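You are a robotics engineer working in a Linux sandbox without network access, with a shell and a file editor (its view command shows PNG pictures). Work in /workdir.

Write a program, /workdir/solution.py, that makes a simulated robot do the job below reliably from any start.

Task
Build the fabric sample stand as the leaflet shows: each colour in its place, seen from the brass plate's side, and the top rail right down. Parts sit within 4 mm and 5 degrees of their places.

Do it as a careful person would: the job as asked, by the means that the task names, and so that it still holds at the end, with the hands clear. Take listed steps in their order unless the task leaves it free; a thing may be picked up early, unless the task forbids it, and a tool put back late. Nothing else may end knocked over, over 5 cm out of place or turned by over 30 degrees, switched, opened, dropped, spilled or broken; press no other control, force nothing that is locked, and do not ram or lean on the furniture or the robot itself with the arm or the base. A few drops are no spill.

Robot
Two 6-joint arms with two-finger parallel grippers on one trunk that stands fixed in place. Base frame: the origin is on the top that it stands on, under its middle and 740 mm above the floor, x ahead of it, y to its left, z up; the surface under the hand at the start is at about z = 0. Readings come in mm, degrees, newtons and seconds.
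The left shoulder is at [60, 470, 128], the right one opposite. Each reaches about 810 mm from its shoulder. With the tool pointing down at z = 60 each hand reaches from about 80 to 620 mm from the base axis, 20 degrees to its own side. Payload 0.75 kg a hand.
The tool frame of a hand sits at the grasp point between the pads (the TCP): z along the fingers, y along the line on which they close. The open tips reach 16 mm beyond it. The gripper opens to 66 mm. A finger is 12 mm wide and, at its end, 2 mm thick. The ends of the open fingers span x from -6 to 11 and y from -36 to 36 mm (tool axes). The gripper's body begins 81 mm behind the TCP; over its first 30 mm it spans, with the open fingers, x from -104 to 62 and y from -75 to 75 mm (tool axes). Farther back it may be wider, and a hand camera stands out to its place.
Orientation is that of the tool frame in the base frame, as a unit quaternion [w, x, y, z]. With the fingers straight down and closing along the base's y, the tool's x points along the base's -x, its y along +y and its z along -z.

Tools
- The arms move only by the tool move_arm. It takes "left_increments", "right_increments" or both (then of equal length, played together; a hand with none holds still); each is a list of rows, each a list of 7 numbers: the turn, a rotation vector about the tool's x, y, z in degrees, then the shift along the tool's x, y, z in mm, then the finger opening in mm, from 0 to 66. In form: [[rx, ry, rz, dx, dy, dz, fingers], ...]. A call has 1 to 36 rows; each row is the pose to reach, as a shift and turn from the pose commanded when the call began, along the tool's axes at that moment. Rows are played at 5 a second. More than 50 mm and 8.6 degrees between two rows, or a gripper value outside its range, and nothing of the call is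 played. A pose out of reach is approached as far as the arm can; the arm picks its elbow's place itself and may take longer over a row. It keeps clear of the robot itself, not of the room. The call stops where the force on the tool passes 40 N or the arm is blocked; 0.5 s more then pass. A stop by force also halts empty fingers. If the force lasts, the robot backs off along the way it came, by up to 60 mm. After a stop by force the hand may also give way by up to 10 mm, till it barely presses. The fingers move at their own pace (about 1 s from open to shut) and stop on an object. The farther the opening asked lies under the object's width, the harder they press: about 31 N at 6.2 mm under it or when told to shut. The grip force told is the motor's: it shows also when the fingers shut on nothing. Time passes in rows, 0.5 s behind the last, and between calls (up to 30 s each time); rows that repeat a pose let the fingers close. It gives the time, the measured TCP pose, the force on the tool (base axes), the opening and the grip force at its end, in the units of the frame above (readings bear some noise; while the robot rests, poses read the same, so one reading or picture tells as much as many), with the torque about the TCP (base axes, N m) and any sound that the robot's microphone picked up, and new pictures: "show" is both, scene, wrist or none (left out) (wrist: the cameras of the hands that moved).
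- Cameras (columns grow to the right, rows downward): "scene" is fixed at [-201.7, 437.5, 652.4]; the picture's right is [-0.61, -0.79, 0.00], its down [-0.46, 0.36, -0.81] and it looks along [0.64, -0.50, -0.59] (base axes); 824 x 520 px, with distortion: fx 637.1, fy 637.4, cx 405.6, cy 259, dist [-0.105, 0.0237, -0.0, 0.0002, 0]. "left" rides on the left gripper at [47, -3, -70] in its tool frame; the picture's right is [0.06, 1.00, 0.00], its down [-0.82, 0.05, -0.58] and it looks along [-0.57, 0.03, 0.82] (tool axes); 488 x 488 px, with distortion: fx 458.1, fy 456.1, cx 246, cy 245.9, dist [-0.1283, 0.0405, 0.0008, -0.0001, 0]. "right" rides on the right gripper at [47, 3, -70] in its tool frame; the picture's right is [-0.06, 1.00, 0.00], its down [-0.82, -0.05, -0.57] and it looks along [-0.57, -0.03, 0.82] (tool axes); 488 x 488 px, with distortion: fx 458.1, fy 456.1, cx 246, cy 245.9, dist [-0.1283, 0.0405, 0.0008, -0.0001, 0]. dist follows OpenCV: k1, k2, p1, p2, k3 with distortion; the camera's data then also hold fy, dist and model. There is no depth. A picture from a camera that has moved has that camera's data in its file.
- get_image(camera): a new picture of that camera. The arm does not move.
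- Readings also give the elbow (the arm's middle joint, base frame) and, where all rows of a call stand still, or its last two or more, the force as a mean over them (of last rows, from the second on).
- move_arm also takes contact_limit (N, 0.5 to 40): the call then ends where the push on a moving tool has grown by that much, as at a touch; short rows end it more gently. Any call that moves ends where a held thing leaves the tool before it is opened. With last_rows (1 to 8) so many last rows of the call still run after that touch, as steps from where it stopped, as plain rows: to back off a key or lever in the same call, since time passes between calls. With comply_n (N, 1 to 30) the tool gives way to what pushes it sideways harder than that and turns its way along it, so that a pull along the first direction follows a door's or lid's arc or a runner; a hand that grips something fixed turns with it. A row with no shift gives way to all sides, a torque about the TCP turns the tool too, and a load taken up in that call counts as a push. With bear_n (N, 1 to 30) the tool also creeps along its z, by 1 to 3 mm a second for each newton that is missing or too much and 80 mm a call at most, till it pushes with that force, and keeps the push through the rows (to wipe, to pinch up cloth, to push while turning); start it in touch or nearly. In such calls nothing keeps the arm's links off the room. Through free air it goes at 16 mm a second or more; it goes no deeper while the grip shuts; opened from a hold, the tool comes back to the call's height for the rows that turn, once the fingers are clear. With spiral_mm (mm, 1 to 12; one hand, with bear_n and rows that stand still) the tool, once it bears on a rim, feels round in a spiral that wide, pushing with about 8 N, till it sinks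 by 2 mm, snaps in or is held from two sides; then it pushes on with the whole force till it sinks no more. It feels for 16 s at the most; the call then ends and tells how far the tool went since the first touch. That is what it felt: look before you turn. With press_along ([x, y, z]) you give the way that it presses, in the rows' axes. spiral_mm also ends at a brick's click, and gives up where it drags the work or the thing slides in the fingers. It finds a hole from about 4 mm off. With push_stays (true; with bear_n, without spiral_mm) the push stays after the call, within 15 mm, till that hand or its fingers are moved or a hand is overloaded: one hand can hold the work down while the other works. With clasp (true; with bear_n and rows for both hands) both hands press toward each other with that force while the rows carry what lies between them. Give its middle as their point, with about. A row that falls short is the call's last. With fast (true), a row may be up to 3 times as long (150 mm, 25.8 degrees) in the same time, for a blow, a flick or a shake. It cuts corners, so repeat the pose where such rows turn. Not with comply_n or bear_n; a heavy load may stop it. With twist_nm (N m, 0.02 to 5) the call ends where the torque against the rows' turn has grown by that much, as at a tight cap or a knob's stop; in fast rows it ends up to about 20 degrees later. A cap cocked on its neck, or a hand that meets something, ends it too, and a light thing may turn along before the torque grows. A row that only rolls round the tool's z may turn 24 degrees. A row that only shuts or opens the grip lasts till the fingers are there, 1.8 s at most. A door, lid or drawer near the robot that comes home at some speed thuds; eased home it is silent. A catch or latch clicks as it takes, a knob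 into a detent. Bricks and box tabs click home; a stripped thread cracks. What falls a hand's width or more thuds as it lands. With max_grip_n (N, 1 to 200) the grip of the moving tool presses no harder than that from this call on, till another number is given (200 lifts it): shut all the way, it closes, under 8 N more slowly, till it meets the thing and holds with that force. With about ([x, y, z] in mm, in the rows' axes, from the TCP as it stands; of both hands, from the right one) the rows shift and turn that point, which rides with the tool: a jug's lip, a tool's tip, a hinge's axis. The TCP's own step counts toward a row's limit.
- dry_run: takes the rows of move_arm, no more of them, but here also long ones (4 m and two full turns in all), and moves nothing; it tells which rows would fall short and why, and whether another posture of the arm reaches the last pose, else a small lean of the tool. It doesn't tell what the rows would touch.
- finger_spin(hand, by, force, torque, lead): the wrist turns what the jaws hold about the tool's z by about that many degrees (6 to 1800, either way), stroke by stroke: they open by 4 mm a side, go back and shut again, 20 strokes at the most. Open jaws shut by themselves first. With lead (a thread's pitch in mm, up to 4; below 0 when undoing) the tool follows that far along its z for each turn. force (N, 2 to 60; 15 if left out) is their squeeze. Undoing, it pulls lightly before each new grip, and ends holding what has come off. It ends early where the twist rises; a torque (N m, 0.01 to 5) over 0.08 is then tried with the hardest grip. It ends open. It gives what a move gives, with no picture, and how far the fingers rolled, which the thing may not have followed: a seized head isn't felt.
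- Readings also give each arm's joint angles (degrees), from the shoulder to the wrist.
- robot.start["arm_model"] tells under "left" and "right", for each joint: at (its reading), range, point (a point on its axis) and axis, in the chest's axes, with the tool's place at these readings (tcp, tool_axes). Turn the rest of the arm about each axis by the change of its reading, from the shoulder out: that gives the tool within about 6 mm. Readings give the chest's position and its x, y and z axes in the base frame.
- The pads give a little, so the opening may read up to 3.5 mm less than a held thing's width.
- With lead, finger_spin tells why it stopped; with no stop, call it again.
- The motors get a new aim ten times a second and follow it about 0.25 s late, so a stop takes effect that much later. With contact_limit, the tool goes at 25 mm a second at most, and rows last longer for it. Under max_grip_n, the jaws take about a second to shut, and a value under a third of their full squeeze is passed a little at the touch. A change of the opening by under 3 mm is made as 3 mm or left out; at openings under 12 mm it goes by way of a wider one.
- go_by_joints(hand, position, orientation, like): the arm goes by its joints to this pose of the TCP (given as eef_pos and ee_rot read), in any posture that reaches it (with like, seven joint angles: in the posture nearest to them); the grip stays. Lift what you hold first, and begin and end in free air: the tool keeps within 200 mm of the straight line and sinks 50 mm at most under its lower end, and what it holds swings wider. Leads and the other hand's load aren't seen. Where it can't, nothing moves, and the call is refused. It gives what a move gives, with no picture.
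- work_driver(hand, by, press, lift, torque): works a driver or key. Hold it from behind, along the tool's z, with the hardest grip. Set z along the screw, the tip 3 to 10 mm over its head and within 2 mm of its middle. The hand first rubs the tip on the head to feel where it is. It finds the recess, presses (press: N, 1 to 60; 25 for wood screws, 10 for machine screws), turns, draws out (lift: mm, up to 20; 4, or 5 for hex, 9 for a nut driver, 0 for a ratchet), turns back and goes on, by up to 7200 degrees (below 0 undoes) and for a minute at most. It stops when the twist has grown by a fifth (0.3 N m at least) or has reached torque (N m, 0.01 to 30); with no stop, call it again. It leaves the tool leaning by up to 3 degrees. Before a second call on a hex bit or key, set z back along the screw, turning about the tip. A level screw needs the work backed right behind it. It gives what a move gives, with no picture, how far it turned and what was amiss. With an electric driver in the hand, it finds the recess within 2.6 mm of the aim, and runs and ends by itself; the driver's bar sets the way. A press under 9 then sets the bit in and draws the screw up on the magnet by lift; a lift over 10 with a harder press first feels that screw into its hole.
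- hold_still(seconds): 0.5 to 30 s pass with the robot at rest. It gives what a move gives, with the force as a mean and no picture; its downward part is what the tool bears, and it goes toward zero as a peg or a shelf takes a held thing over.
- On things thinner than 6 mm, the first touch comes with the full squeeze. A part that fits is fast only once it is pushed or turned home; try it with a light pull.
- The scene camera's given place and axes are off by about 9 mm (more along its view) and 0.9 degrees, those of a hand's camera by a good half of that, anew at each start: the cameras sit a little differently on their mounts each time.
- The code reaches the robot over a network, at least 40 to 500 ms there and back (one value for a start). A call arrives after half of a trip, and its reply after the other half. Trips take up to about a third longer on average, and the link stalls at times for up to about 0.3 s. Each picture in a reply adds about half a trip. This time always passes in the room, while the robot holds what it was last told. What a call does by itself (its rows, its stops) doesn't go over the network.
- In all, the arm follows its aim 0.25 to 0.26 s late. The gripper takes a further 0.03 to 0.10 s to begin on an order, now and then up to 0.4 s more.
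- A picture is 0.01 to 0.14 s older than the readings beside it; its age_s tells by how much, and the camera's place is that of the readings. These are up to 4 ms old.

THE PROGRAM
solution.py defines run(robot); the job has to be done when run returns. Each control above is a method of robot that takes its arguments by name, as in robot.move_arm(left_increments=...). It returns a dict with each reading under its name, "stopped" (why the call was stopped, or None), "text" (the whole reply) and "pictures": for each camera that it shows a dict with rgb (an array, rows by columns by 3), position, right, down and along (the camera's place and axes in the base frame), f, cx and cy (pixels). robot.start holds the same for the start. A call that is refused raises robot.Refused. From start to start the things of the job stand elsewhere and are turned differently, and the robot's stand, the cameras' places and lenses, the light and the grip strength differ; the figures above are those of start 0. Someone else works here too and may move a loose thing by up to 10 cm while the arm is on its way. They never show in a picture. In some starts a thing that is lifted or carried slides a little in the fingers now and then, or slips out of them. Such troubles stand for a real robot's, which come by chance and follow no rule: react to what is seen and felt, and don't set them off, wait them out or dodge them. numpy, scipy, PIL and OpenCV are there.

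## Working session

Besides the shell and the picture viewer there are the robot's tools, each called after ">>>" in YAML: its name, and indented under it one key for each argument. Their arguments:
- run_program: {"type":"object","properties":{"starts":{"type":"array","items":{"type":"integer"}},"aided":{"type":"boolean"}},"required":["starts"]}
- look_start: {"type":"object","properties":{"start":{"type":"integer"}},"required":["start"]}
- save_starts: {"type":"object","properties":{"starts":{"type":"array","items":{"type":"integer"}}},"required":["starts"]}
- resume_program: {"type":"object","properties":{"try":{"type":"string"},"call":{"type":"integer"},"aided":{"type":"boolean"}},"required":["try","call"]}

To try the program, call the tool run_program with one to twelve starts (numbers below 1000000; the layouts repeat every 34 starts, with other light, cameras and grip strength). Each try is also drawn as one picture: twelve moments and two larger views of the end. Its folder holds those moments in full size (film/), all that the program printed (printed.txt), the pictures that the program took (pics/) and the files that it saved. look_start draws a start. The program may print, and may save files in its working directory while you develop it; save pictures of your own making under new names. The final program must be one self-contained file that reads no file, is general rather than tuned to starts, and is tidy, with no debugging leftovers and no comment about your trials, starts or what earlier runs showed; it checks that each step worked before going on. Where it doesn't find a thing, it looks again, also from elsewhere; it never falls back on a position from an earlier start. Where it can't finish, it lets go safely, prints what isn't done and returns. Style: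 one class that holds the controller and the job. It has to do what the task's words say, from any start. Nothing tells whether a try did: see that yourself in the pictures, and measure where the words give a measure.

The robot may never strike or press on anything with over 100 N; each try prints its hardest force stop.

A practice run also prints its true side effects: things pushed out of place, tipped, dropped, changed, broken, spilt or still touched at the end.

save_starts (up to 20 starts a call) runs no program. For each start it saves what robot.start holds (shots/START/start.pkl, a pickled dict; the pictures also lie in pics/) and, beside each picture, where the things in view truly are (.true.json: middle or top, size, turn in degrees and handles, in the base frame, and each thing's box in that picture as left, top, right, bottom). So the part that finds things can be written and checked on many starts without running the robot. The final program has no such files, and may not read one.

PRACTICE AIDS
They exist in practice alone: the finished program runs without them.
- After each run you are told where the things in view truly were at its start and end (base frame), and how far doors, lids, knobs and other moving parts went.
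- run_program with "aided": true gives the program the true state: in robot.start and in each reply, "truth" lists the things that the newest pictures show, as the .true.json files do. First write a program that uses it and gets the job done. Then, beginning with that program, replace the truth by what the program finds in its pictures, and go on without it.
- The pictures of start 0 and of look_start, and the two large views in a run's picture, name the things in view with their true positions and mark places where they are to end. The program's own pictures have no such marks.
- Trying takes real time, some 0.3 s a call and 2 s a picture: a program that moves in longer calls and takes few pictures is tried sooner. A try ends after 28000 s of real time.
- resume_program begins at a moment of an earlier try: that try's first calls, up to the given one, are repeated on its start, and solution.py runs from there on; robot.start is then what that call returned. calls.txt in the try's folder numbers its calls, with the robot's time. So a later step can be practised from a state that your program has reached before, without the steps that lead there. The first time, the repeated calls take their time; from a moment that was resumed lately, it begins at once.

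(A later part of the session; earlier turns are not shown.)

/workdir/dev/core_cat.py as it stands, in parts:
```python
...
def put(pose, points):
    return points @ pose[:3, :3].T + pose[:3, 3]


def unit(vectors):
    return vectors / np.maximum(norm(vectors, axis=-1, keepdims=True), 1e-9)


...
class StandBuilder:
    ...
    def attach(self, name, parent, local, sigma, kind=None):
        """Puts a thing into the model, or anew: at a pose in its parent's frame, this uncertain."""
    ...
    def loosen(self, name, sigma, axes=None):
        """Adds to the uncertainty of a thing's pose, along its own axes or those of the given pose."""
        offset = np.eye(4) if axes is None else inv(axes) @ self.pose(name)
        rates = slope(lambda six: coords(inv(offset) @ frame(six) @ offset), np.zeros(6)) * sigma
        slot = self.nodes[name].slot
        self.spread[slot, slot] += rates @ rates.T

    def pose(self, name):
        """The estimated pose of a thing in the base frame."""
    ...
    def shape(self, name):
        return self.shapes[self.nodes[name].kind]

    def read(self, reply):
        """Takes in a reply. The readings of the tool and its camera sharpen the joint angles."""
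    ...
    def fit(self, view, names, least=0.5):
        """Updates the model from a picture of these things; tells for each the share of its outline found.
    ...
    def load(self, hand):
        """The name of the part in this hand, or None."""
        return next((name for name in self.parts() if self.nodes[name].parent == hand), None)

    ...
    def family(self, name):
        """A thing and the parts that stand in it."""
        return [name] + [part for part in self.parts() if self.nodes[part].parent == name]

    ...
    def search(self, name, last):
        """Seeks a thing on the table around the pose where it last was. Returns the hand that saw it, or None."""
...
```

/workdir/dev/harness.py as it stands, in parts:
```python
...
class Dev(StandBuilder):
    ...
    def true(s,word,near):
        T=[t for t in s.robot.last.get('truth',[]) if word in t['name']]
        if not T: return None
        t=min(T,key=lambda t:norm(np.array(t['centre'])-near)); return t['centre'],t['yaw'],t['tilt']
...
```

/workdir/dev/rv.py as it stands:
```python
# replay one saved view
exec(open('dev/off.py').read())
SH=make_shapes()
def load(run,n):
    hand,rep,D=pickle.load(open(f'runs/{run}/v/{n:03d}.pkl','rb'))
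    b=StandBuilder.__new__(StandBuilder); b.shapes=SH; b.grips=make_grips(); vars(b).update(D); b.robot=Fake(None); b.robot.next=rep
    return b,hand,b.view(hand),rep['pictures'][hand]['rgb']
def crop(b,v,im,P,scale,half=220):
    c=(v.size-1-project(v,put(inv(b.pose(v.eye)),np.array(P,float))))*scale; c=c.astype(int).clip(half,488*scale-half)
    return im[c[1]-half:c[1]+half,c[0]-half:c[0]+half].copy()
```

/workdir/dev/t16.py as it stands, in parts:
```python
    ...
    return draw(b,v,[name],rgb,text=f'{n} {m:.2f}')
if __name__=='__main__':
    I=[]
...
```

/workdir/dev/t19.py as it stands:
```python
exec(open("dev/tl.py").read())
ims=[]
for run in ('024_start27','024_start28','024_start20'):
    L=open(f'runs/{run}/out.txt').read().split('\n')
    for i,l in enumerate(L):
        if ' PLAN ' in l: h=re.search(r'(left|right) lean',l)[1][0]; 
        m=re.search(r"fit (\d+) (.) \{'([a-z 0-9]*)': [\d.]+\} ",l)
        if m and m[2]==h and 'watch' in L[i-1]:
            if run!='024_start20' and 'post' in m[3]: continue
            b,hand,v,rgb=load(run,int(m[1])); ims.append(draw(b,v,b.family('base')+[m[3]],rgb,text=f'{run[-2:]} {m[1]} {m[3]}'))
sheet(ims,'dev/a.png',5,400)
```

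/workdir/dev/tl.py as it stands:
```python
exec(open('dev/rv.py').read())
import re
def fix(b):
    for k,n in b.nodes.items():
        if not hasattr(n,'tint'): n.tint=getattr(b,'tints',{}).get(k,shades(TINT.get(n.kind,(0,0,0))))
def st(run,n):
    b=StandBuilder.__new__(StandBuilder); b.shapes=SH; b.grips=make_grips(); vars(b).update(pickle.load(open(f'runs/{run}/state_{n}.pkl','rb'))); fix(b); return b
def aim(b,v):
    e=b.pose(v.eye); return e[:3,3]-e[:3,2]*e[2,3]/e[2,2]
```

View /workdir/dev/a.png

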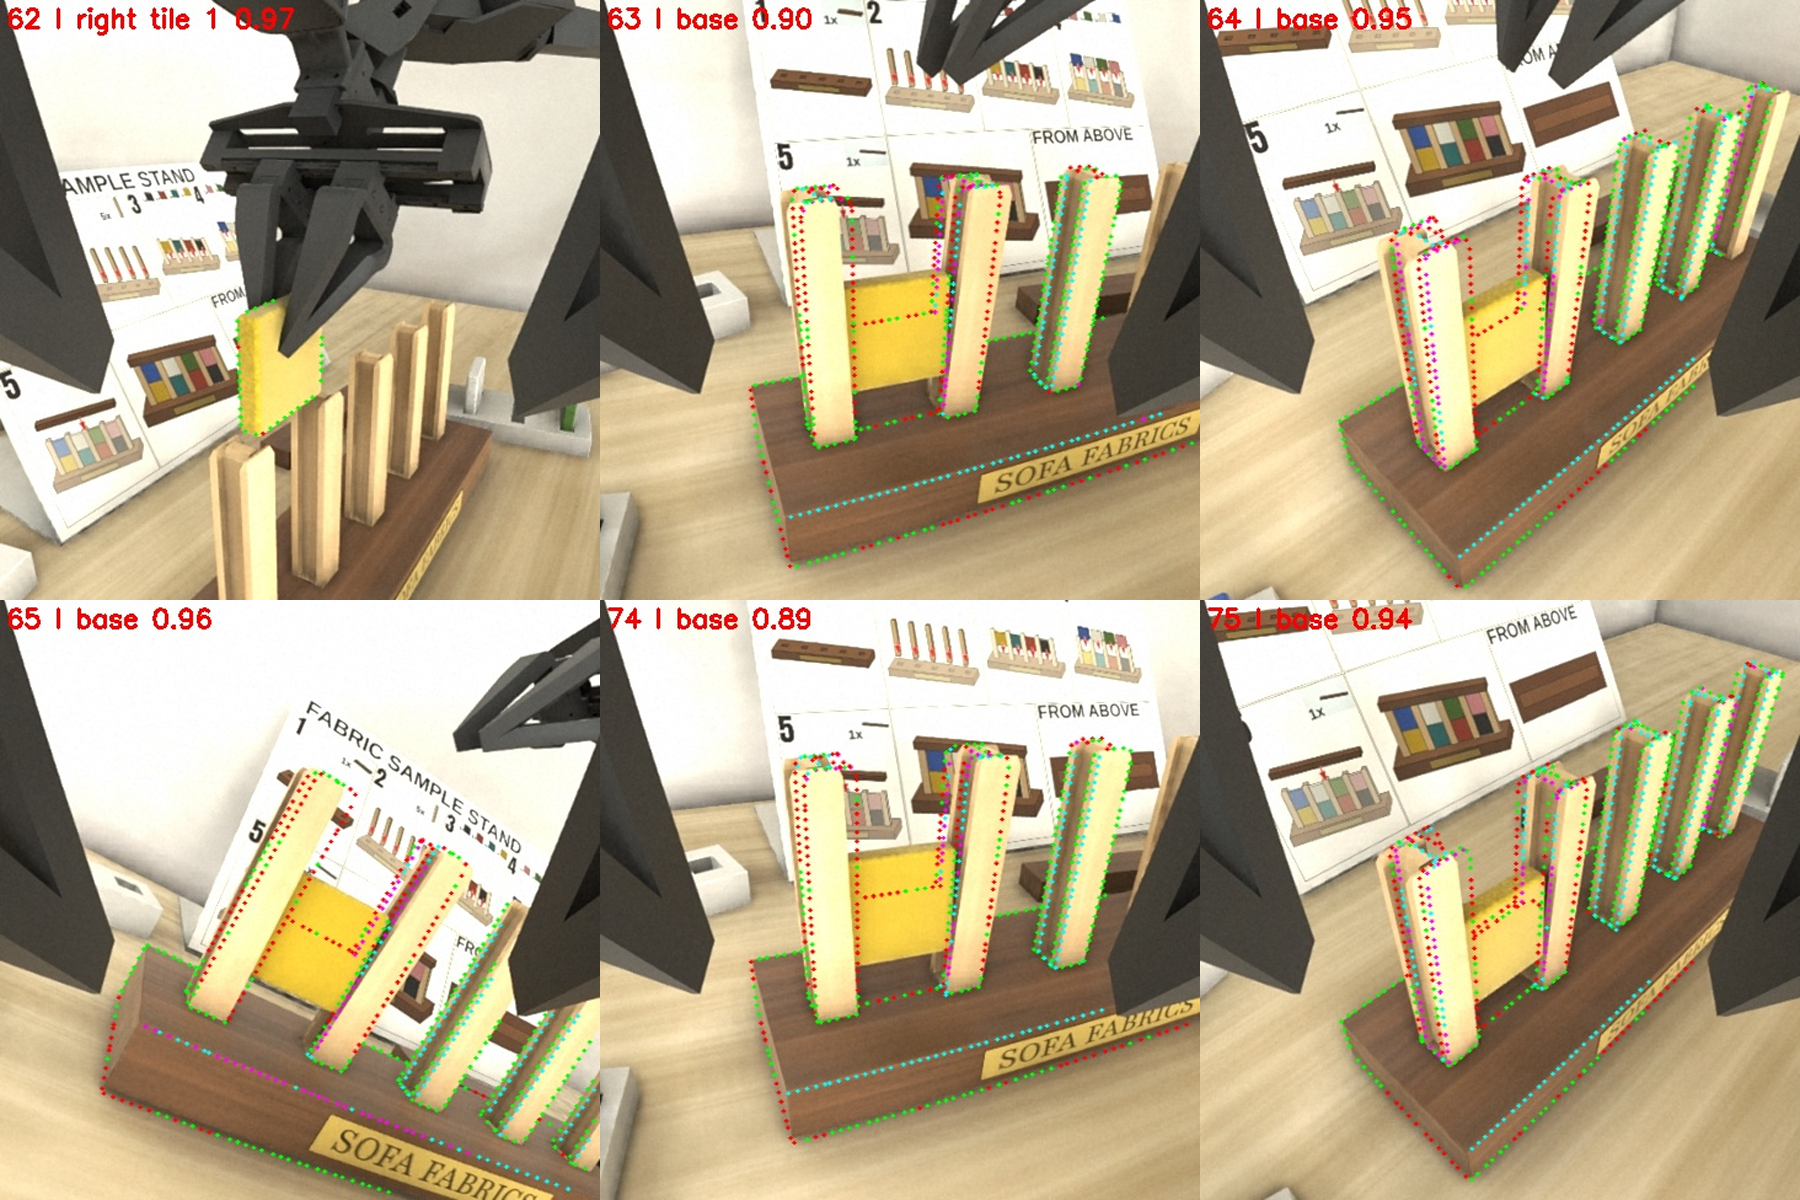

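```bash
cd /workdir && sed -i 's/^ims=\[\]/ims=[]; h=None/' dev/t19.py && python3 dev/t19.py
```

```text
Traceback (most recent call last):
  File "/workdir/dev/t19.py", line 6, in <module>
    if ' PLAN ' in l: h=re.search(r'(left|right) lean',l)[1][0];
                        ~~~~~~~~~~~~~~~~~~~~~~~~~~~~~~~~~^^^
TypeError: 'NoneType' object is not subscriptable
```

View /workdir/dev/a.png

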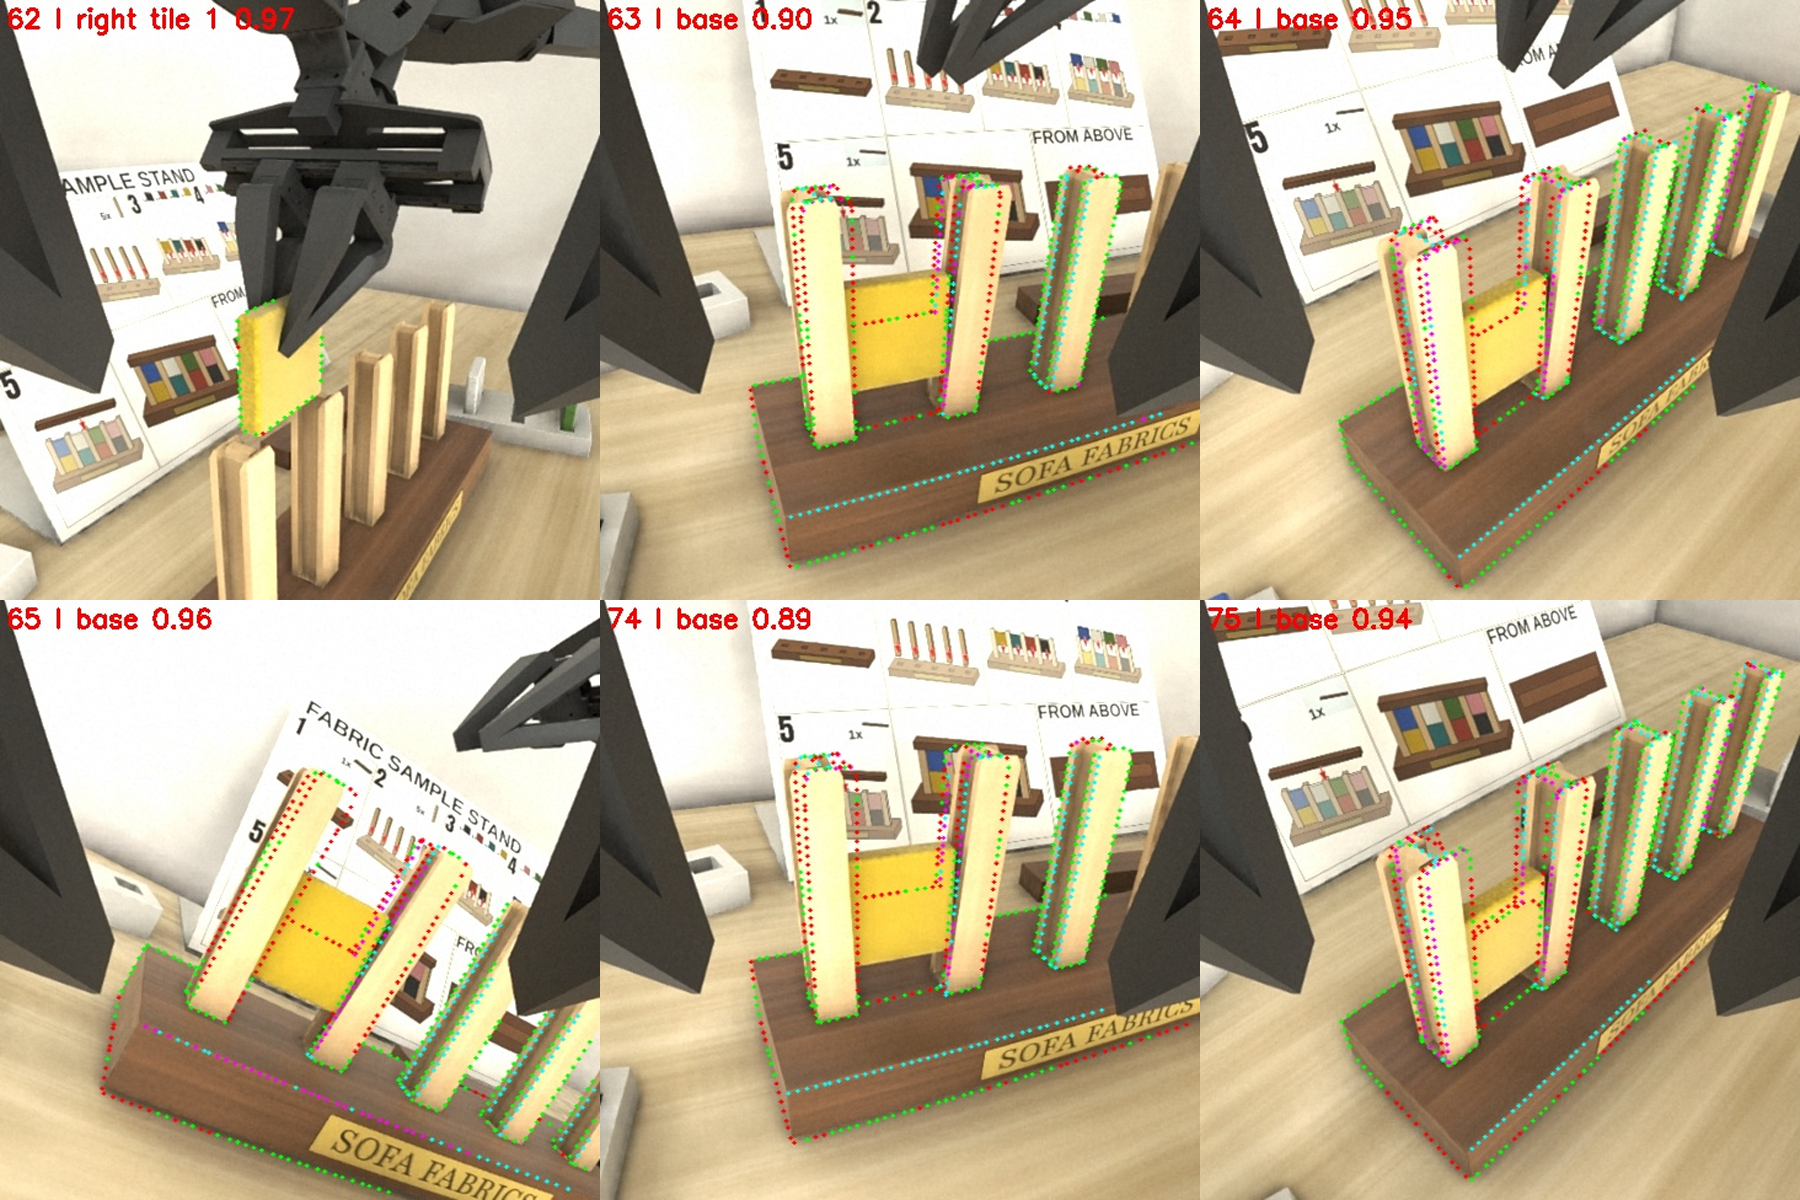

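```bash
cd /workdir && sed -i "s/if ' PLAN ' in l:/if ' lean ' in l:/" dev/t19.py && python3 dev/t19.py && echo ok
```

```text
ok
```

View /workdir/dev/a.png

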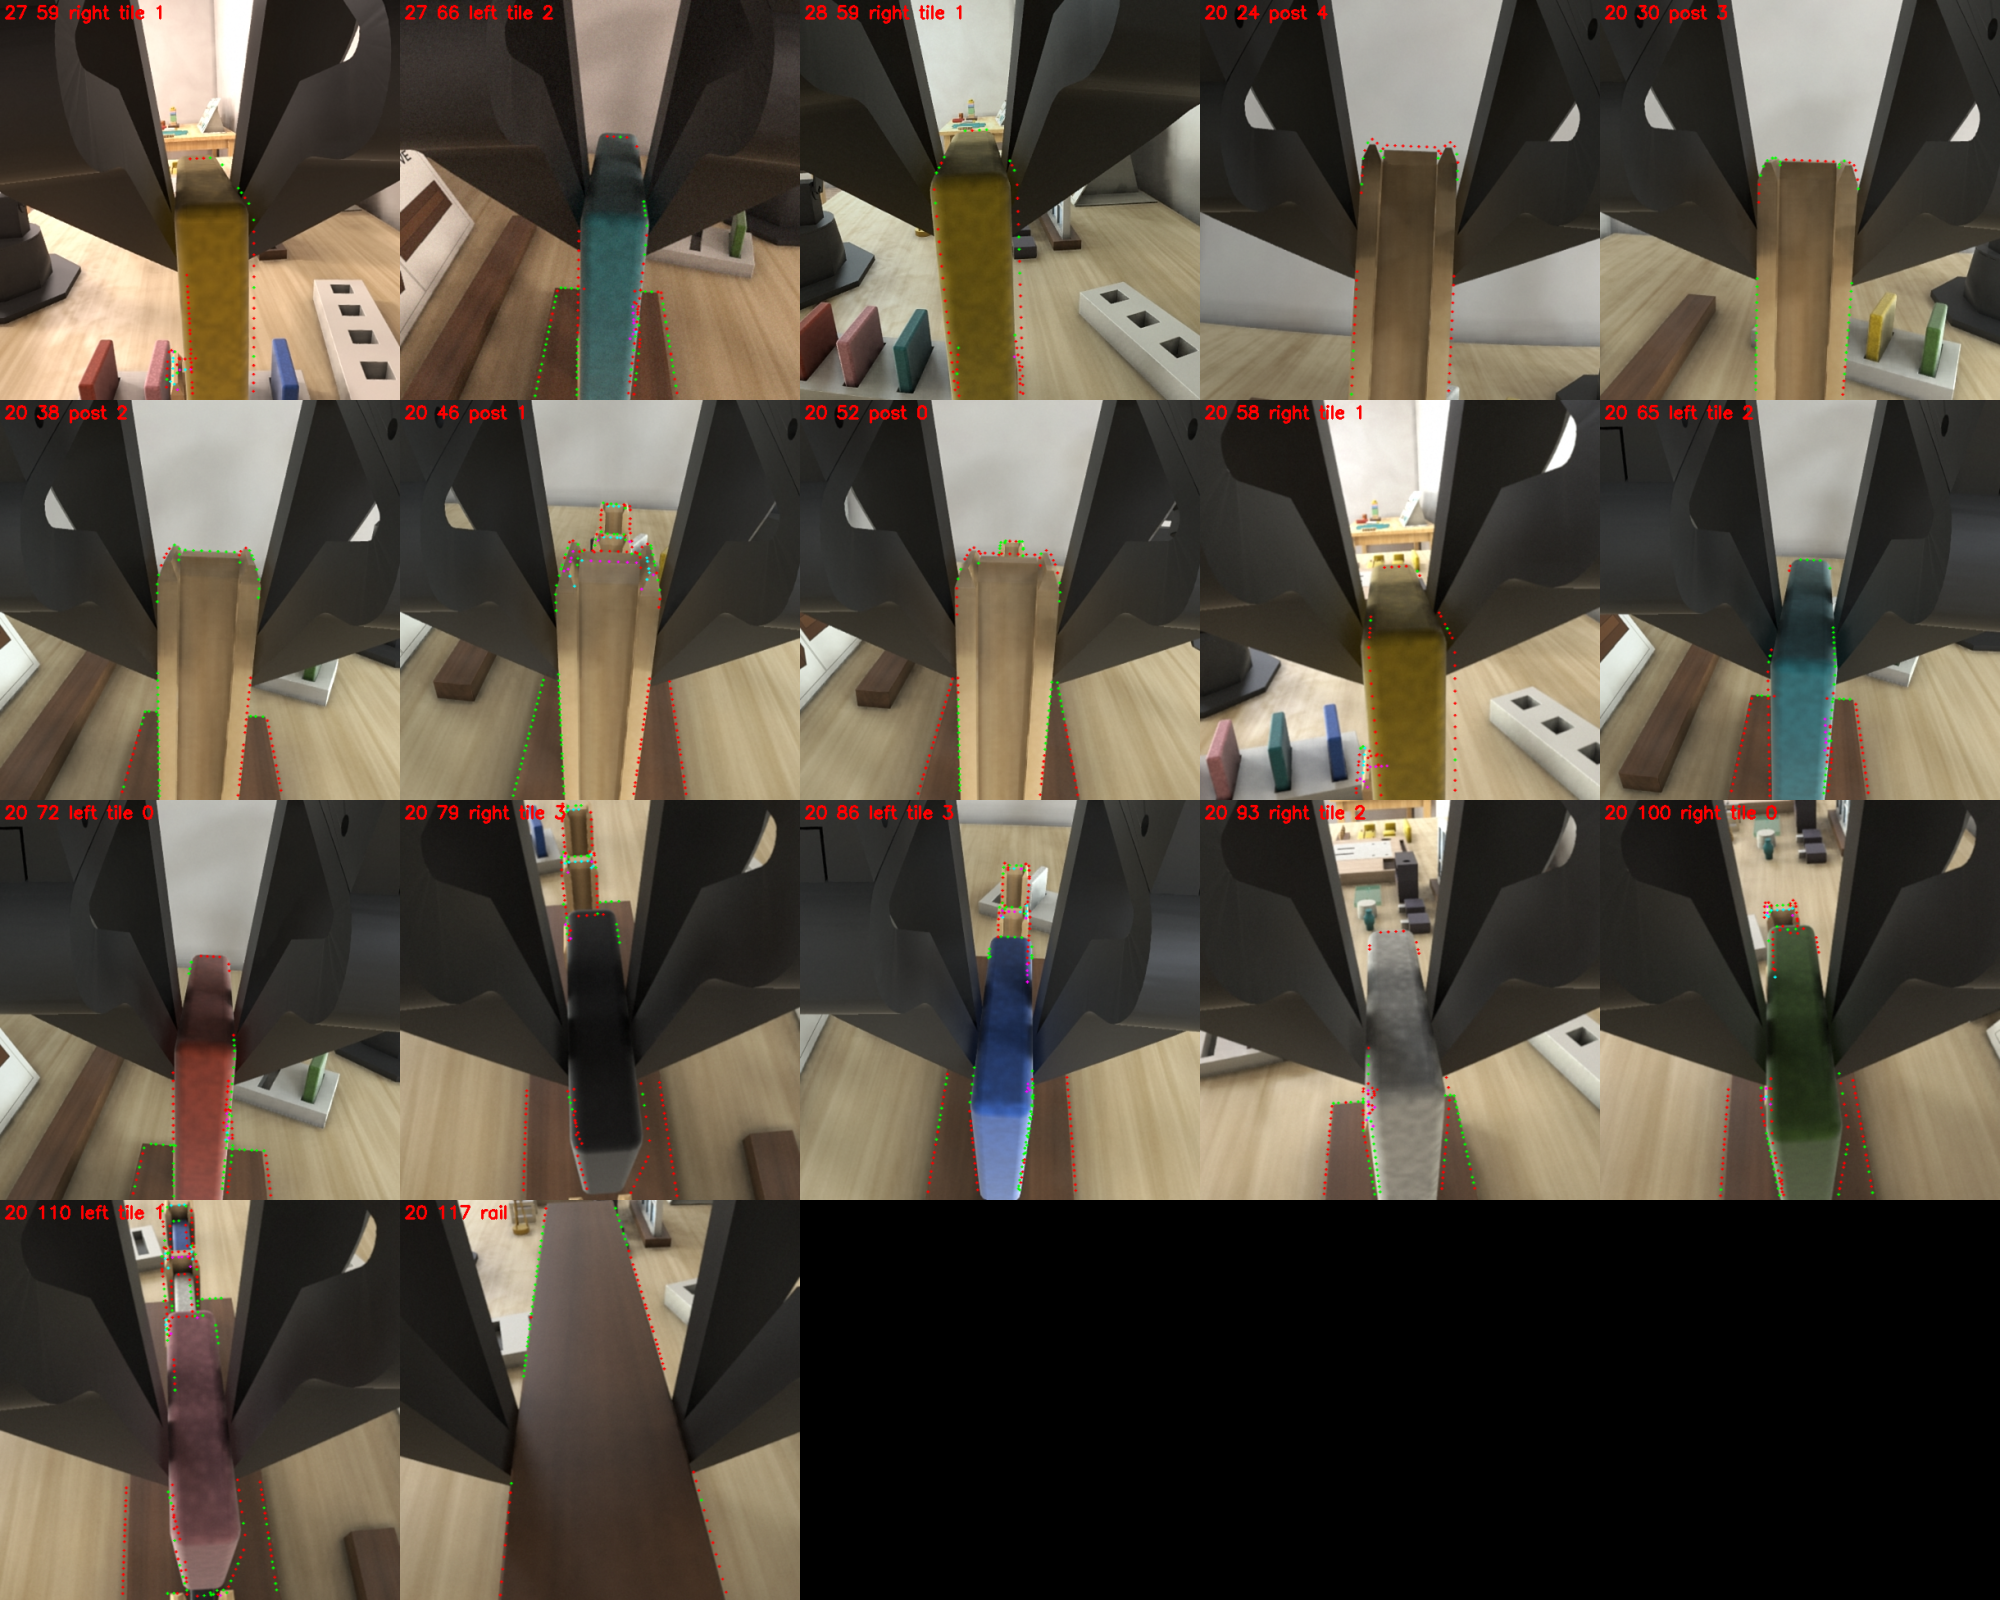

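```bash
cd /workdir && cat > dev/bias.py <<'E'
import re,sys,glob,numpy as np,collections
np.set_printoptions(suppress=True,precision=1,linewidth=200)
R=collections.defaultdict(list)
BASE={}
for run in sys.argv[1:]:
  for f in sorted(glob.glob(f'runs/{run}*/out.txt')):
    L=open(f).read().split('\n'); W=[]; last=None
    for l in L:
        m=re.search(r'PLAN (.*) (left|right) lean (\d+) .* to \[(.*)\] fall',l)
        if m: name,hand,lean=m[1],m[2],int(m[3]); to=np.array(m[4].split(),float); W=[]
        m=re.search(r'watch True hd (\S+) rel \[(.*?)\] slip \[(.*?)\] est \[(.*?)\] \[(.*?)\] true \(\[(.*?)\], (\S+),',l)
        if m:
            rel=np.array(m[2].split(),float); tr=np.array(m[6].split(','),float); W.append((rel,tr,float(m[7]),np.array(m[4].split(),float)))
        if ' dip ' in l and W and to[2]>5:
            k=name.split()[-2] if name!='rail' else name
            bx=round((to[0]-285)/50)*50+285
            off={'post':0,'tile':34,'rail':0}[k]
            ys=[by+68*j+off for by in(0,-50,-100) for j in range(-3,3)]
            # centre offset from rel
            e=[]
            for rel,tr,yaw,est in (W[0],W[-1]):
                h={'post':73,'tile':28.5,'rail':10}[k]; s=1 if abs(to[5])<90 else -1
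                cx=s*(rel[0]+np.radians(rel[4])*h); cy=s*(rel[1]-np.radians(rel[3])*h)
                seat=min(ys,key=lambda y:abs(y-to[1]))
                e+=[cx-(tr[0]-bx),cy-(tr[1]-seat)]
            R[k,hand,'%+d'%(round((to[1]+50)/68))].append((*e,f.split('/')[1])); W=[]
for k,v in sorted(R.items()):
    a=np.array([x[:4] for x in v]); print(k,len(v),'first',a[:,:2].mean(0),a[:,:2].std(0),'last',a[:,2:].mean(0),a[:,2:].std(0),'| x',a[:,2])
E
python3 dev/bias.py 020 021 022 024
```

```text
('post', 'left', '+0') 11 first [1. 0.] [0.7 0.4] last [0.1 0. ] [0.3 0.4] | x [ 0.4 -0.   0.2 -0.1 -0.3 -0.3  0.7  0.2  0.6 -0.2  0.1]
('post', 'left', '+1') 13 first [ 0.3 -0.2] [0.6 0.3] last [ 0.  -0.2] [0.4 0.4] | x [-0.1 -0.9  0.3  0.3 -0.3  0.2 -0.2  0.5  0.4 -0.2 -0.1  0.4 -0.2]
('post', 'left', '+2') 9 first [-0.6 -0.4] [0.7 0.6] last [-0.4 -0.4] [0.6 0.3] | x [-1.5 -1.3 -0.5 -1.1 -0.1  0.1  0.2  0.2  0.1]
('post', 'left', '+3') 1 first [ 0.1 -0.2] [0. 0.] last [-0.3 -0.5] [0. 0.] | x [-0.3]
('post', 'left', '-1') 10 first [1.3 0.1] [0.4 0.2] last [0.4 0.1] [0.5 0.3] | x [ 0.2  0.7  0.8 -0.3 -0.2  0.4  0.7  1.1  0.4 -0.4]
('post', 'left', '-2') 7 first [0.9 0.1] [0.8 0.4] last [-0.2 -0. ] [0.7 0.4] | x [-0.1 -1.1 -1.   0.5  0.9 -1.   0. ]
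('rail', 'right', '+0') 7 first [ 1.2 -2.9] [1.8 2.4] last [ 1.1 -2.9] [1.3 2.4] | x [ 3.3  2.2  1.4  0.9 -1.1  0.7  0.5]
('rail', 'right', '+1') 1 first [ 1.8 -0.8] [0. 0.] last [ 1.3 -0.8] [0. 0.] | x [1.3]
('tile', 'left', '+0') 9 first [2.3 0.5] [0.8 1. ] last [1.3 1.1] [0.9 1.7] | x [0.7 0.4 1.9 0.2 3.2 1.3 1.1 0.9 2.4]
('tile', 'left', '+1') 3 first [1.8 1.1] [0.2 0.4] last [0.3 0.8] [0.7 0.4] | x [-0.5  0.2  1.2]
('tile', 'left', '+2') 5 first [1.1 0.8] [0.5 0.5] last [0.3 0.5] [0.5 0.7] | x [ 0.7 -0.6  0.2  0.8  0.7]
('tile', 'left', '-1') 1 first [ 1.9 -0.3] [0. 0.] last [ 1.  -0.2] [0. 0.] | x [1.]
('tile', 'right', '+0') 6 first [ 1.7 -1.8] [1.2 0.9] last [ 0.9 -1.6] [0.8 0.6] | x [ 0.8 -0.7  0.6  2.   1.   1.6]
('tile', 'right', '+1') 4 first [ 0.1 -0.3] [1.3 0.7] last [-0.  -0.4] [0.9 1.1] | x [-1.2 -0.6  0.6  1.1]
('tile', 'right', '+2') 6 first [ 1.2 -1.6] [1.3 1.1] last [ 0.5 -1.5] [1.2 1.1] | x [ 0.8 -1.6 -0.3  0.5  1.6  1.9]
('tile', 'right', '-1') 5 first [ 0.3 -1.3] [0.8 1.2] last [ 0.3 -1.5] [1.1 0.9] | x [-0.3 -1.4  1.1  0.6  1.8]
('tile', 'right', '-2') 3 first [ 2.2 -2.4] [0.3 0.2] last [ 1.4 -2.2] [0.  0.6] | x [1.4 1.4 1.4]
```

```bash
cd /workdir && cat > dev/t20.py <<'E'
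exec(open("dev/tl.py").read())
import collections
def cases(runs,kind):
  for run in runs:
    for f in sorted(glob.glob(f'runs/{run}*/out.txt')):
      L=open(f).read().split('\n'); to=None
      for i,l in enumerate(L):
        m=re.search(r'PLAN (.*) (left|right) lean (\d+) .* to \[(.*)\] fall',l)
        if m: name,hand,to=m[1],m[2],np.array(m[4].split(),float); seen=set()
        m=re.search(r'watch True hd (\S+) .* true \(\[(.*?)\], (\S+),',l)
        if m and kind in name and to[2]>5 and m[1] not in seen:
            seen.add(m[1]); yield f.split('/')[1],int(re.search(r'fit (\d+)',L[i-1])[1]),name,hand,float(m[1]),np.array(m[2].split(','),float),float(m[3])
if __name__=='__main__':
  R=collections.defaultdict(list)
  for run,n,name,hand,hd,tr,yaw in cases(sys.argv[2:],sys.argv[1]):
    b,h,v,rgb=load(run,n); fix(b); B=b.pose('base'); base=np.array([round((B[0,3]-285)/50)*50+285,round(B[1,3]/50)*50,0])
    b.loosen(h+' posture',(1,1,1,.15,.15,.15)); b.fit(v,b.family('base'))
    eye=b.pose(v.eye); c=(b.shape(name).low+b.shape(name).high)/2
    # start from the truth, with wide freedom
    P=b.pose(name); P[:3,3]+=put(b.pose('base'),tr-base)-put(P,c)
    b.attach(name,None,P,(3,3,3,1,1,1.5)); s=b.fit(v,[name])[name]
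    if s<0.6: continue
    e=put(inv(b.pose('base'))@b.pose(name),c)-(tr-base); d=unit((put(b.pose(name),c)-eye[:3,3])); lat=unit(np.cross((0,0,1),d)); up=np.cross(d,lat)
    R[hand,'wide' if abs(hd)>38 else 'front'].append((e@lat,e@up,e@d,s,hd))
  for k,v in sorted(R.items()):
    a=np.array(v); print(k,len(v),'lat up depth',a.mean(0),a.std(0))
E
export OMP_NUM_THREADS=1 OPENBLAS_NUM_THREADS=1
(python3 dev/t20.py post 024 > dev/o1.txt; python3 dev/t20.py rail 024 022 021 020 >> dev/o1.txt) & python3 dev/t20.py tile 024 022 021 020; wait; cat dev/o1.txt; python3 - <<'E'
import json,glob
T=json.load(open(glob.glob('/workdir/shots/0/pics/*scene*.true.json')[0]))
for t in T['things']: print({k:v for k,v in t.items()})
E
```

```text
('left', 'front') 15 lat up depth [-0.49  0.66  2.88  0.96 22.13] [0.42 0.5  0.98 0.05 8.87]
('left', 'wide') 21 lat up depth [-0.16  0.67  1.6   0.99 57.  ] [0.54 0.27 0.72 0.01 4.16]
('right', 'front') 17 lat up depth [ -0.64   0.65   1.93   0.88 -23.47] [0.7  0.51 1.25 0.09 8.25]
('right', 'wide') 31 lat up depth [ -0.31   0.75   1.81   0.98 -55.94] [0.55 0.41 0.62 0.03 5.51]
('left', 'front') 25 lat up depth [-0.18  1.13  0.72  0.96 16.  ] [0.33 0.42 1.2  0.03 7.1 ]
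('left', 'wide') 35 lat up depth [-0.11  0.8  -0.62  0.98 56.57] [0.46 0.28 0.64 0.02 3.94]
('right', 'front') 1 lat up depth [  0.21   0.23   1.81   0.99 -38.  ] [0. 0. 0. 0. 0.]
('right', 'wide') 12 lat up depth [ -0.31   0.6    1.3    0.98 -52.58] [0.84 0.29 0.89 0.02 8.81]
{'name': 'grooved post', 'centre': [587.0, 253.0, 81.0], 'size': [20.0, 22.0, 146.0], 'yaw': -115.0, 'tilt': 0, 'foot_top_z': [8.0, 154.0], 'box': [156, 239, 189, 317]}
{'name': 'grooved post', 'centre': [567.0, 210.0, 81.0], 'size': [20.0, 22.0, 146.0], 'yaw': -115.0, 'tilt': 0, 'foot_top_z': [8.0, 154.0], 'box': [199, 250, 220, 312]}
{'name': 'grooved post', 'centre': [547.0, 166.0, 81.0], 'size': [20.0, 22.0, 146.0], 'yaw': -115.0, 'tilt': 0, 'foot_top_z': [8.0, 154.0], 'box': [225, 230, 253, 308]}
{'name': 'grooved post', 'centre': [527.0, 123.0, 81.0], 'size': [20.0, 22.0, 146.0], 'yaw': -115.0, 'tilt': 0, 'foot_top_z': [8.0, 154.0], 'box': [259, 225, 283, 304]}
{'name': 'grooved post', 'centre': [507.0, 79.0, 81.0], 'size': [20.0, 22.0, 146.0], 'yaw': -115.0, 'tilt': 0, 'foot_top_z': [8.0, 154.0], 'box': [292, 222, 314, 300]}
{'name': 'fabric tile', 'centre': [305.0, -394.0, 34.0], 'size': [57.0, 12.0, 57.0], 'yaw': -111.0, 'tilt': 0, 'foot_top_z': [6.0, 63.0], 'box': [588, 229, 623, 258]}
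{'name': 'fabric tile', 'centre': [375.0, 188.0, 34.0], 'size': [57.0, 12.0, 57.0], 'yaw': -105.0, 'tilt': 0, 'foot_top_z': [6.0, 63.0], 'box': [261, 348, 307, 387]}
{'name': 'fabric tile', 'centre': [283.0, 213.0, 34.0], 'size': [57.0, 12.0, 57.0], 'yaw': -105.0, 'tilt': 0, 'foot_top_z': [6.0, 63.0], 'box': [278, 397, 328, 441]}
{'name': 'fabric tile', 'centre': [394.0, -428.0, 34.0], 'size': [57.0, 12.0, 57.0], 'yaw': -111.0, 'tilt': 0, 'foot_top_z': [6.0, 63.0], 'box': [561, 201, 594, 229]}
{'name': 'fabric tile', 'centre': [422.0, 176.0, 34.0], 'size': [57.0, 12.0, 57.0], 'yaw': -105.0, 'tilt': 0, 'foot_top_z': [6.0, 63.0], 'box': [253, 325, 298, 363]}
{'name': 'fabric tile', 'centre': [350.0, -411.0, 34.0], 'size': [57.0, 12.0, 57.0], 'yaw': -111.0, 'tilt': 0, 'foot_top_z': [6.0, 63.0], 'box': [574, 214, 609, 243]}
{'name': 'fabric tile', 'centre': [260.0, -378.0, 34.0], 'size': [57.0, 12.0, 57.0], 'yaw': -111.0, 'tilt': 0, 'foot_top_z': [6.0, 63.0], 'box': [602, 244, 639, 274]}
{'name': 'fabric tile', 'centre': [329.0, 201.0, 34.0], 'size': [57.0, 12.0, 57.0], 'yaw': -105.0, 'tilt': 0, 'foot_top_z': [6.0, 63.0], 'box': [269, 372, 317, 413]}
{'name': 'top rail', 'centre': [468.0, -137.0, 10.0], 'size': [306.0, 34.0, 20.0], 'yaw': 85.0, 'tilt': 0, 'foot_top_z': [0.0, 20.0], 'box': [345, 230, 506, 306]}
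{'name': 'sample stand base', 'centre': [335.0, -100.0, 17.0], 'size': [340.0, 100.0, 34.0], 'yaw': -90.0, 'tilt': 0, 'foot_top_z': [0.0, 34.0], 'box': [355, 250, 566, 387]}
{'name': 'tile holder', 'centre': [352.0, 195.0, 10.0], 'size': [78.0, 190.0, 20.0], 'yaw': -105.0, 'tilt': 0, 'foot_top_z': [0.0, 20.0], 'box': [248, 337, 341, 463]}
```

```bash
cd /workdir && sed -e "s/^if __name__=='__main__':/import os\nr=float(os.environ['R']); sz=float(os.environ.get('S',0)); SH['tile']=solid([slab(6-r-sz,TILE_SIDE\/2-r-sz,(r+sz,TILE_SIDE-r-sz))],rounding=r)\nif __name__=='__main__':/" dev/t20.py > dev/t21.py
export OMP_NUM_THREADS=1 OPENBLAS_NUM_THREADS=1
(R=2.6 python3 dev/t21.py tile 024 022 021 020 > dev/o1.txt;R=3 python3 dev/t21.py tile 024 022 021 020 >> dev/o1.txt) & R=2 S=0.2 python3 dev/t21.py tile 024 022 021 020; wait; cat dev/o1.txt
```

```text
('left', 'front') 15 lat up depth [-0.49  0.55  1.02  0.97 22.13] [0.41 0.5  1.01 0.05 8.87]
('left', 'wide') 21 lat up depth [-0.18  0.6  -0.02  0.99 57.  ] [0.54 0.24 0.68 0.02 4.16]
('right', 'front') 17 lat up depth [ -0.59   0.55   0.5    0.9  -23.47] [0.63 0.53 1.47 0.09 8.25]
('right', 'wide') 31 lat up depth [ -0.31   0.62   0.22   0.99 -55.94] [0.55 0.41 0.59 0.02 5.51]
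('left', 'front') 15 lat up depth [-0.46  0.55  1.7   0.97 22.13] [0.41 0.5  1.03 0.05 8.87]
('left', 'wide') 21 lat up depth [-0.18  0.59  0.28  1.   57.  ] [0.55 0.25 0.76 0.01 4.16]
('right', 'front') 17 lat up depth [ -0.53   0.5    0.91   0.9  -23.47] [0.6  0.51 1.35 0.08 8.25]
('right', 'wide') 31 lat up depth [ -0.29   0.61   0.46   0.99 -55.94] [0.55 0.42 0.65 0.02 5.51]
('left', 'front') 15 lat up depth [-0.45  0.5   0.85  0.97 22.13] [0.41 0.49 1.1  0.05 8.87]
('left', 'wide') 21 lat up depth [-0.2   0.54 -0.69  0.99 57.  ] [0.54 0.25 0.74 0.02 4.16]
('right', 'front') 17 lat up depth [ -0.59   0.45   0.33   0.9  -23.47] [0.58 0.51 1.63 0.09 8.25]
('right', 'wide') 31 lat up depth [ -0.28   0.54  -0.43   0.99 -55.94] [0.55 0.43 0.64 0.02 5.51]
```

```bash
cd /workdir && for r in 024_start20 024_start24 024_start25; do awk '/PLAN rail/{f=1} f' runs/$r/out.txt | grep -v "'base'" | cut -c1-230 | head -24; echo; done
```

```text
[454 t1261 c96] PLAN rail right lean 10 [-0. -1.] to [341. -46. 149.  -0.   0.   0.] fall 0.0
[456 t1268 c96] fit 115 r {'rail': 0.9} [-0.3  1.6 -0.2  0.4 -0.  -0.1]
[458 t1271 c96]   trim 0 [-0.3  0.5  0.3] [ 0.1 -0.  -0.1]
[459 t1273 c96]   trim 0 [ 0.6 -0.1  0.4] [ 0.1 -0.1 -0. ]
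[461 t1278 c96] TAKE rail True 33.7 [ 0.  -0.1  0.4 -0.1 -0.   0. ]
[465 t1299 c97] fit 116 l {'rail': 0.96} [ 0.6 -1.9  3.2 -0.1  0.5  0.2]
[465 t1299 c97]   watch True hd -46 rel [ 0.6 -1.3 36.7 -0.2  0.5  0.2] slip [-0.1 -1.5  3.  -0.1  0.4  0.1] est [342.1 -47.6 195.3] [-0.3  0.6  0.6] true ([338.0, -52.0, 194.0], -90.0, 0)
[466 t1300 c97] fit 117 r {'rail': 0.99} [-0.3  0.5 -0.5 -0.2  0.1 -0.1]
[467 t1303 c97]   slid [ 0.  -0.1 15.   0.   0.2 -0.1] [15.0, 21.1, 5.0] 33.7
[467 t1303 c97]   trim 0 [-0.3 -0.   6.5  0.3 -0.   6.5] [ 0.   0.2 -0.1]
[468 t1304 c98] fit 118 l {'rail': 0.9} [ 0.5 -0.6 -0.1 -0.   0.1 -0. ]
[468 t1304 c98]   watch True hd -46 rel [ 0.3 -0.7 15.  -0.   0.2 -0.1] slip [-0.4 -1.3  2.6 -0.3  0.5  0. ] est [341.8 -47.  173.7] [-0.1  0.3  0.2] true ([337.0, -50.0, 173.0], -90.0, 0)
[470 t1310 c98] fit 119 l {'rail': 1.0} [ 0.  -0.2  0.   0.  -0.   0. ]
[470 t1310 c98]   watch True hd -58 rel [ 0.  -1.1 15.8  0.1  0.2 -0.1] slip [-0.4 -1.4  2.6 -0.3  0.5  0. ] est [341.6 -47.5 174.5] [0.  0.2 0.2] true ([336.0, -51.0, 174.0], -90.0, 0)
[471 t1311 c98]   trim 1 [-0.5 -0.6  5.5  0.  -0.6  5.4] [-0.   0.1 -0.1]
[472 t1312 c98] fit 120 l {'rail': 1.0} [ 0.2 -0.1 -0.2 -0.  -0.1 -0. ]
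[472 t1312 c98]   watch True hd -58 rel [-0.1 -0.7 13.6 -0.1 -0.  -0.1] slip [-0.3 -1.4  2.6 -0.3  0.5  0. ] est [341.4 -47.1 172.2] [-0.1  0.1  0.2] true ([336.0, -50.0, 171.0], -90.0, 0)
[472 t1312 c98]   trim 0 [-0.4 -0.7  5.3  0.2 -0.7  4.9] [-0.1 -0.  -0.1]
[473 t1315 c98]   slid [-0.1  0.4  3.6 -1.   0.5  0. ] dip 11.1 [ 0.13  1.13 -0.01 -0.14 -0.1  -0.03] [-3.2, -6.2, 1.8]
[474 t1317 c98]   slid [ 0.3  0.8  1.5 -1.2  0.7 -0.1] dip 8.1 [-0.02  0.36 -0.19  0.03  0.1   0.07] [-2.8, -7.6, 5.3]
[475 t1319 c98]   slid [-0.5  0.1  1.2  0.3 -0.2 -0.1] [12.9, 19.1, 5.8] 33.7
[479 t1329 c100] CONFIRM rail True base est [341.8 -46.7 159.2] [-0.   0.4  0.3] true ([336.0, -49.0, 159.0], -90.0, 0)
[479 t1329 c100] LEAVE rail True [ 0.2 -0.3  0.6  0.1  0.3 -0.1] est [341.8 -46.7 159.2] [-0.   0.4  0.3] true ([336.0, -49.0, 159.0], -90.0, 0)
[479 t1329 c100] INSTALL rail True

[479 t1281 c106] PLAN rail right lean 20 [-0.  -0.9] to [286.  -4. 148.  -0.   0.  -0.] fall 0.0
[482 t1294 c107] fit 117 r {'rail': 0.94} [-0.4  0.4 -1.   0.   0.1 -0.1]
[484 t1298 c107]   trim 0 [ 1.3 -0.3  0.5] [ 0.2 -0.2 -0.2]
[485 t1300 c107]   trim 0 [ 0.2 -0.2 -0.8] [ 0.   0.1 -0. ]
[487 t1305 c107] TAKE rail True 33.5 [-0.   0.2  1.  -0.  -0.   0. ]
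[491 t1326 c109] fit 118 l {'rail': 0.99} [ 0.3  0.2 -1.8 -0.2  0.1 -0.4]
[491 t1326 c109]   watch True hd -38 rel [ 1.8  0.1 31.8 -0.3 -0.1 -0.6] slip [ 0.   0.2 -1.7 -0.2  0.  -0.3] est [288.2  -4.3 189.9] [-0.3 -0.1 -0.8] true ([285.0, 1.0, 191.0], 90.0, 0)
[492 t1327 c109] fit 119 r {'rail': 0.99} [-0.1  1.1  0.   0.3 -0.   0.3]
[493 t1330 c109]   slid [-0.3 -0.7 15.2 -0.1  0.  -0.2] [11.0, 18.6, 3.8] 33.5
[493 t1330 c109]   trim 0 [-0.8 -0.7  6.9  0.3 -0.7  6.4] [-0.1  0.  -0.2]
[494 t1331 c109] fit 120 l {'rail': 0.96} [-0.1  0.1 -0.1  0.   0.  -0. ]
[494 t1331 c109]   watch True hd -38 rel [-0.3 -0.7 15.1 -0.1  0.1 -0.3] slip [-0.1  1.3 -1.7  0.1  0.  -0. ] est [286.2  -5.1 173.2] [-0.1  0.2 -0.5] true ([283.0, 0.0, 174.0], 90.0, 0)
[496 t1337 c109] fit 121 l {'rail': 1.0} [-0.3 -0.3  0.2  0.   0.2  0.1]
[496 t1337 c109]   watch True hd -58 rel [-0.8 -1.3 16.5  0.1  0.3 -0.2] slip [-0.1  1.1 -1.7  0.1  0.2 -0. ] est [285.7  -5.8 174.6] [ 0.1  0.3 -0.4] true ([283.0, -1.0, 175.0], 90.0, 0)
[502 t1347 c110]   trim 6 [-0.1 -0.4  4.7  0.1 -0.4  3.9] [-0.2  0.2 -0. ]
[503 t1348 c110] fit 122 l {'rail': 0.99} [ 0.  -0.3  0.1 -0.   0.  -0. ]
[503 t1348 c110]   watch True hd -58 rel [ 0.3  0.3 14.9  0.3  0.1 -0. ] slip [-0.2  1.  -1.6  0.1  0.2 -0. ] est [286.8  -4.3 173. ] [ 0.2  0.1 -0.3] true ([284.0, 1.0, 173.0], 90.0, 0)
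[504 t1349 c110]   trim 1 [-0.4 -0.5  6.2 -0.3 -0.5  7.3] [ 0.2  0.1 -0. ]
[505 t1352 c110]   slid [-0.3  0.7  2.7 -0.9  0.8 -0. ] dip 12.8 [ 0.03  1.42 -0.    0.08 -0.12  0.  ] [-7.6, -12.6, -3.4]
[506 t1354 c110]   slid [ 0.4  1.7  0.9 -1.   0.8  0. ] dip 7.2 [ 0.    0.38 -0.28 -0.04  0.03 -0.  ] [-8.6, -15.3, -1.9]
[507 t1356 c110]   slid [-0.1  1.8  0.7  0.4 -0.2  0. ] [11.1, 17.5, 4.5] 33.5
[511 t1367 c112] CONFIRM rail True base est [287.1  -3.8 158.1] [-0.1  0.5 -0.5] true ([284.0, 2.0, 159.0], 90.0, 0)
[511 t1367 c112] LEAVE rail True [ 0.5  0.7 -0.  -0.1  0.4 -0.3] est [287.1  -3.8 158.1] [-0.1  0.5 -0.5] true ([284.0, 2.0, 159.0], 90.0, 0)
[511 t1367 c112] INSTALL rail True

[458 t1263 c99] PLAN rail right lean 10 [-0. -1.] to [340. -50. 148.   0.  -0.   0.] fall 0.0
[460 t1270 c99] fit 118 r {'rail': 0.87} [ 0.3  0.  -0.6  0.1  0.  -0. ]
[462 t1273 c99]   trim 0 [-0.3  1.1  1. ] [ 0.2 -0.3 -0.1]
[463 t1275 c99]   trim 0 [-0.8  0.5 -0. ] [-0.   0.  -0.1]
[465 t1280 c99] TAKE rail True 33.5 [ 0.  -0.6  0.2  0.   0.   0. ]
[470 t1303 c100] fit 119 l {'rail': 0.97} [-0.6 -0.8 -0.5 -0.1  0.2 -0.3]
[470 t1303 c100]   watch True hd -41 rel [-1.2 -1.2 30.8 -0.3  0.4 -0.1] slip [-0.1 -0.7 -0.5 -0.1  0.2 -0.2] est [338.8 -51.2 188.9] [-0.3  0.3  0.3] true ([333.0, -50.0, 189.0], -90.0, 0)
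[471 t1304 c100] fit 120 r {'rail': 0.99} [ 0.2  0.6 -0.6  0.1 -0.1  0. ]
[472 t1307 c100]   slid [ 0.4  0.6 18.7  0.1 -0.  -0.1] [13.7, 18.2, 6.3] 33.5
[478 t1316 c101]   trim 6 [-0.  -0.2  6.5 -0.1 -0.2  6.3] [-0.   0.3  0. ]
[479 t1317 c101] fit 121 l {'rail': 0.88} [-0.2  0.2  0.2 -0.   0.2 -0. ]
[479 t1317 c101]   watch True hd -41 rel [-0.4  0.1 15.2 -0.   0.4  0. ] slip [ 0.  -0.  -0.9  0.   0.2 -0.2] est [339.6 -50.  173.3] [-0.   0.4  0.4] true ([334.0, -49.0, 173.0], -90.0, 0)
[481 t1322 c101] fit 122 l {'rail': 0.99} [-0.  -0.2 -0.3 -0.   0.2 -0. ]
[481 t1322 c101]   watch True hd -58 rel [-1.1 -0.2 16.   0.   0.5  0.1] slip [-0.  -0.1 -0.9  0.1  0.3 -0.2] est [339.  -50.3 174.1] [0.  0.4 0.4] true ([333.0, -49.0, 174.0], -90.0, 0)
[482 t1324 c101]   trim 1 [-0.4 -0.4  6.8 -0.6 -0.4  7.1] [0.1 0.4 0. ]
[483 t1325 c101] fit 123 l {'rail': 0.99} [-0.  -0.1 -0.3 -0.   0.1  0. ]
[483 t1325 c101]   watch True hd -58 rel [-0.6 -0.6 15.   0.   0.5  0.1] slip [-0.  -0.1 -1.   0.   0.4 -0.2] est [339.5 -50.7 173. ] [0.  0.4 0.4] true ([334.0, -50.0, 173.0], -90.0, 0)
[483 t1325 c101]   trim 0 [-0.4 -0.6  6.4 -0.8 -0.6  6.5] [0.  0.5 0.1]
[484 t1328 c101]   slid [-0.1  0.2  3.  -1.   1.3  0. ] dip 12.5 [ 0.    1.34  0.04 -0.   -0.09  0.03] [-9.0, -11.7, -2.9]
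[485 t1330 c101]   slid [ 0.8  1.   1.1 -1.   1.3  0. ] dip 7.5 [-0.01  0.25 -0.04 -0.01 -0.24 -0.02] [-7.5, -10.0, 2.4]
[486 t1332 c101]   slid [ 1.  -0.7  1.2  0.2 -0.1  0.1] [14.0, 17.8, 6.6] 33.5
[490 t1343 c103] CONFIRM rail True base est [340.5 -50.3 159. ] [0.1 0.6 0.5] true ([335.0, -50.0, 159.0], -90.0, 0)
[490 t1343 c103] LEAVE rail True [ 0.3 -0.2  0.9  0.1  0.7  0.1] est [340.5 -50.3 159. ] [0.1 0.6 0.5] true ([335.0, -50.0, 159.0], -90.0, 0)
[490 t1343 c103] INSTALL rail True
```

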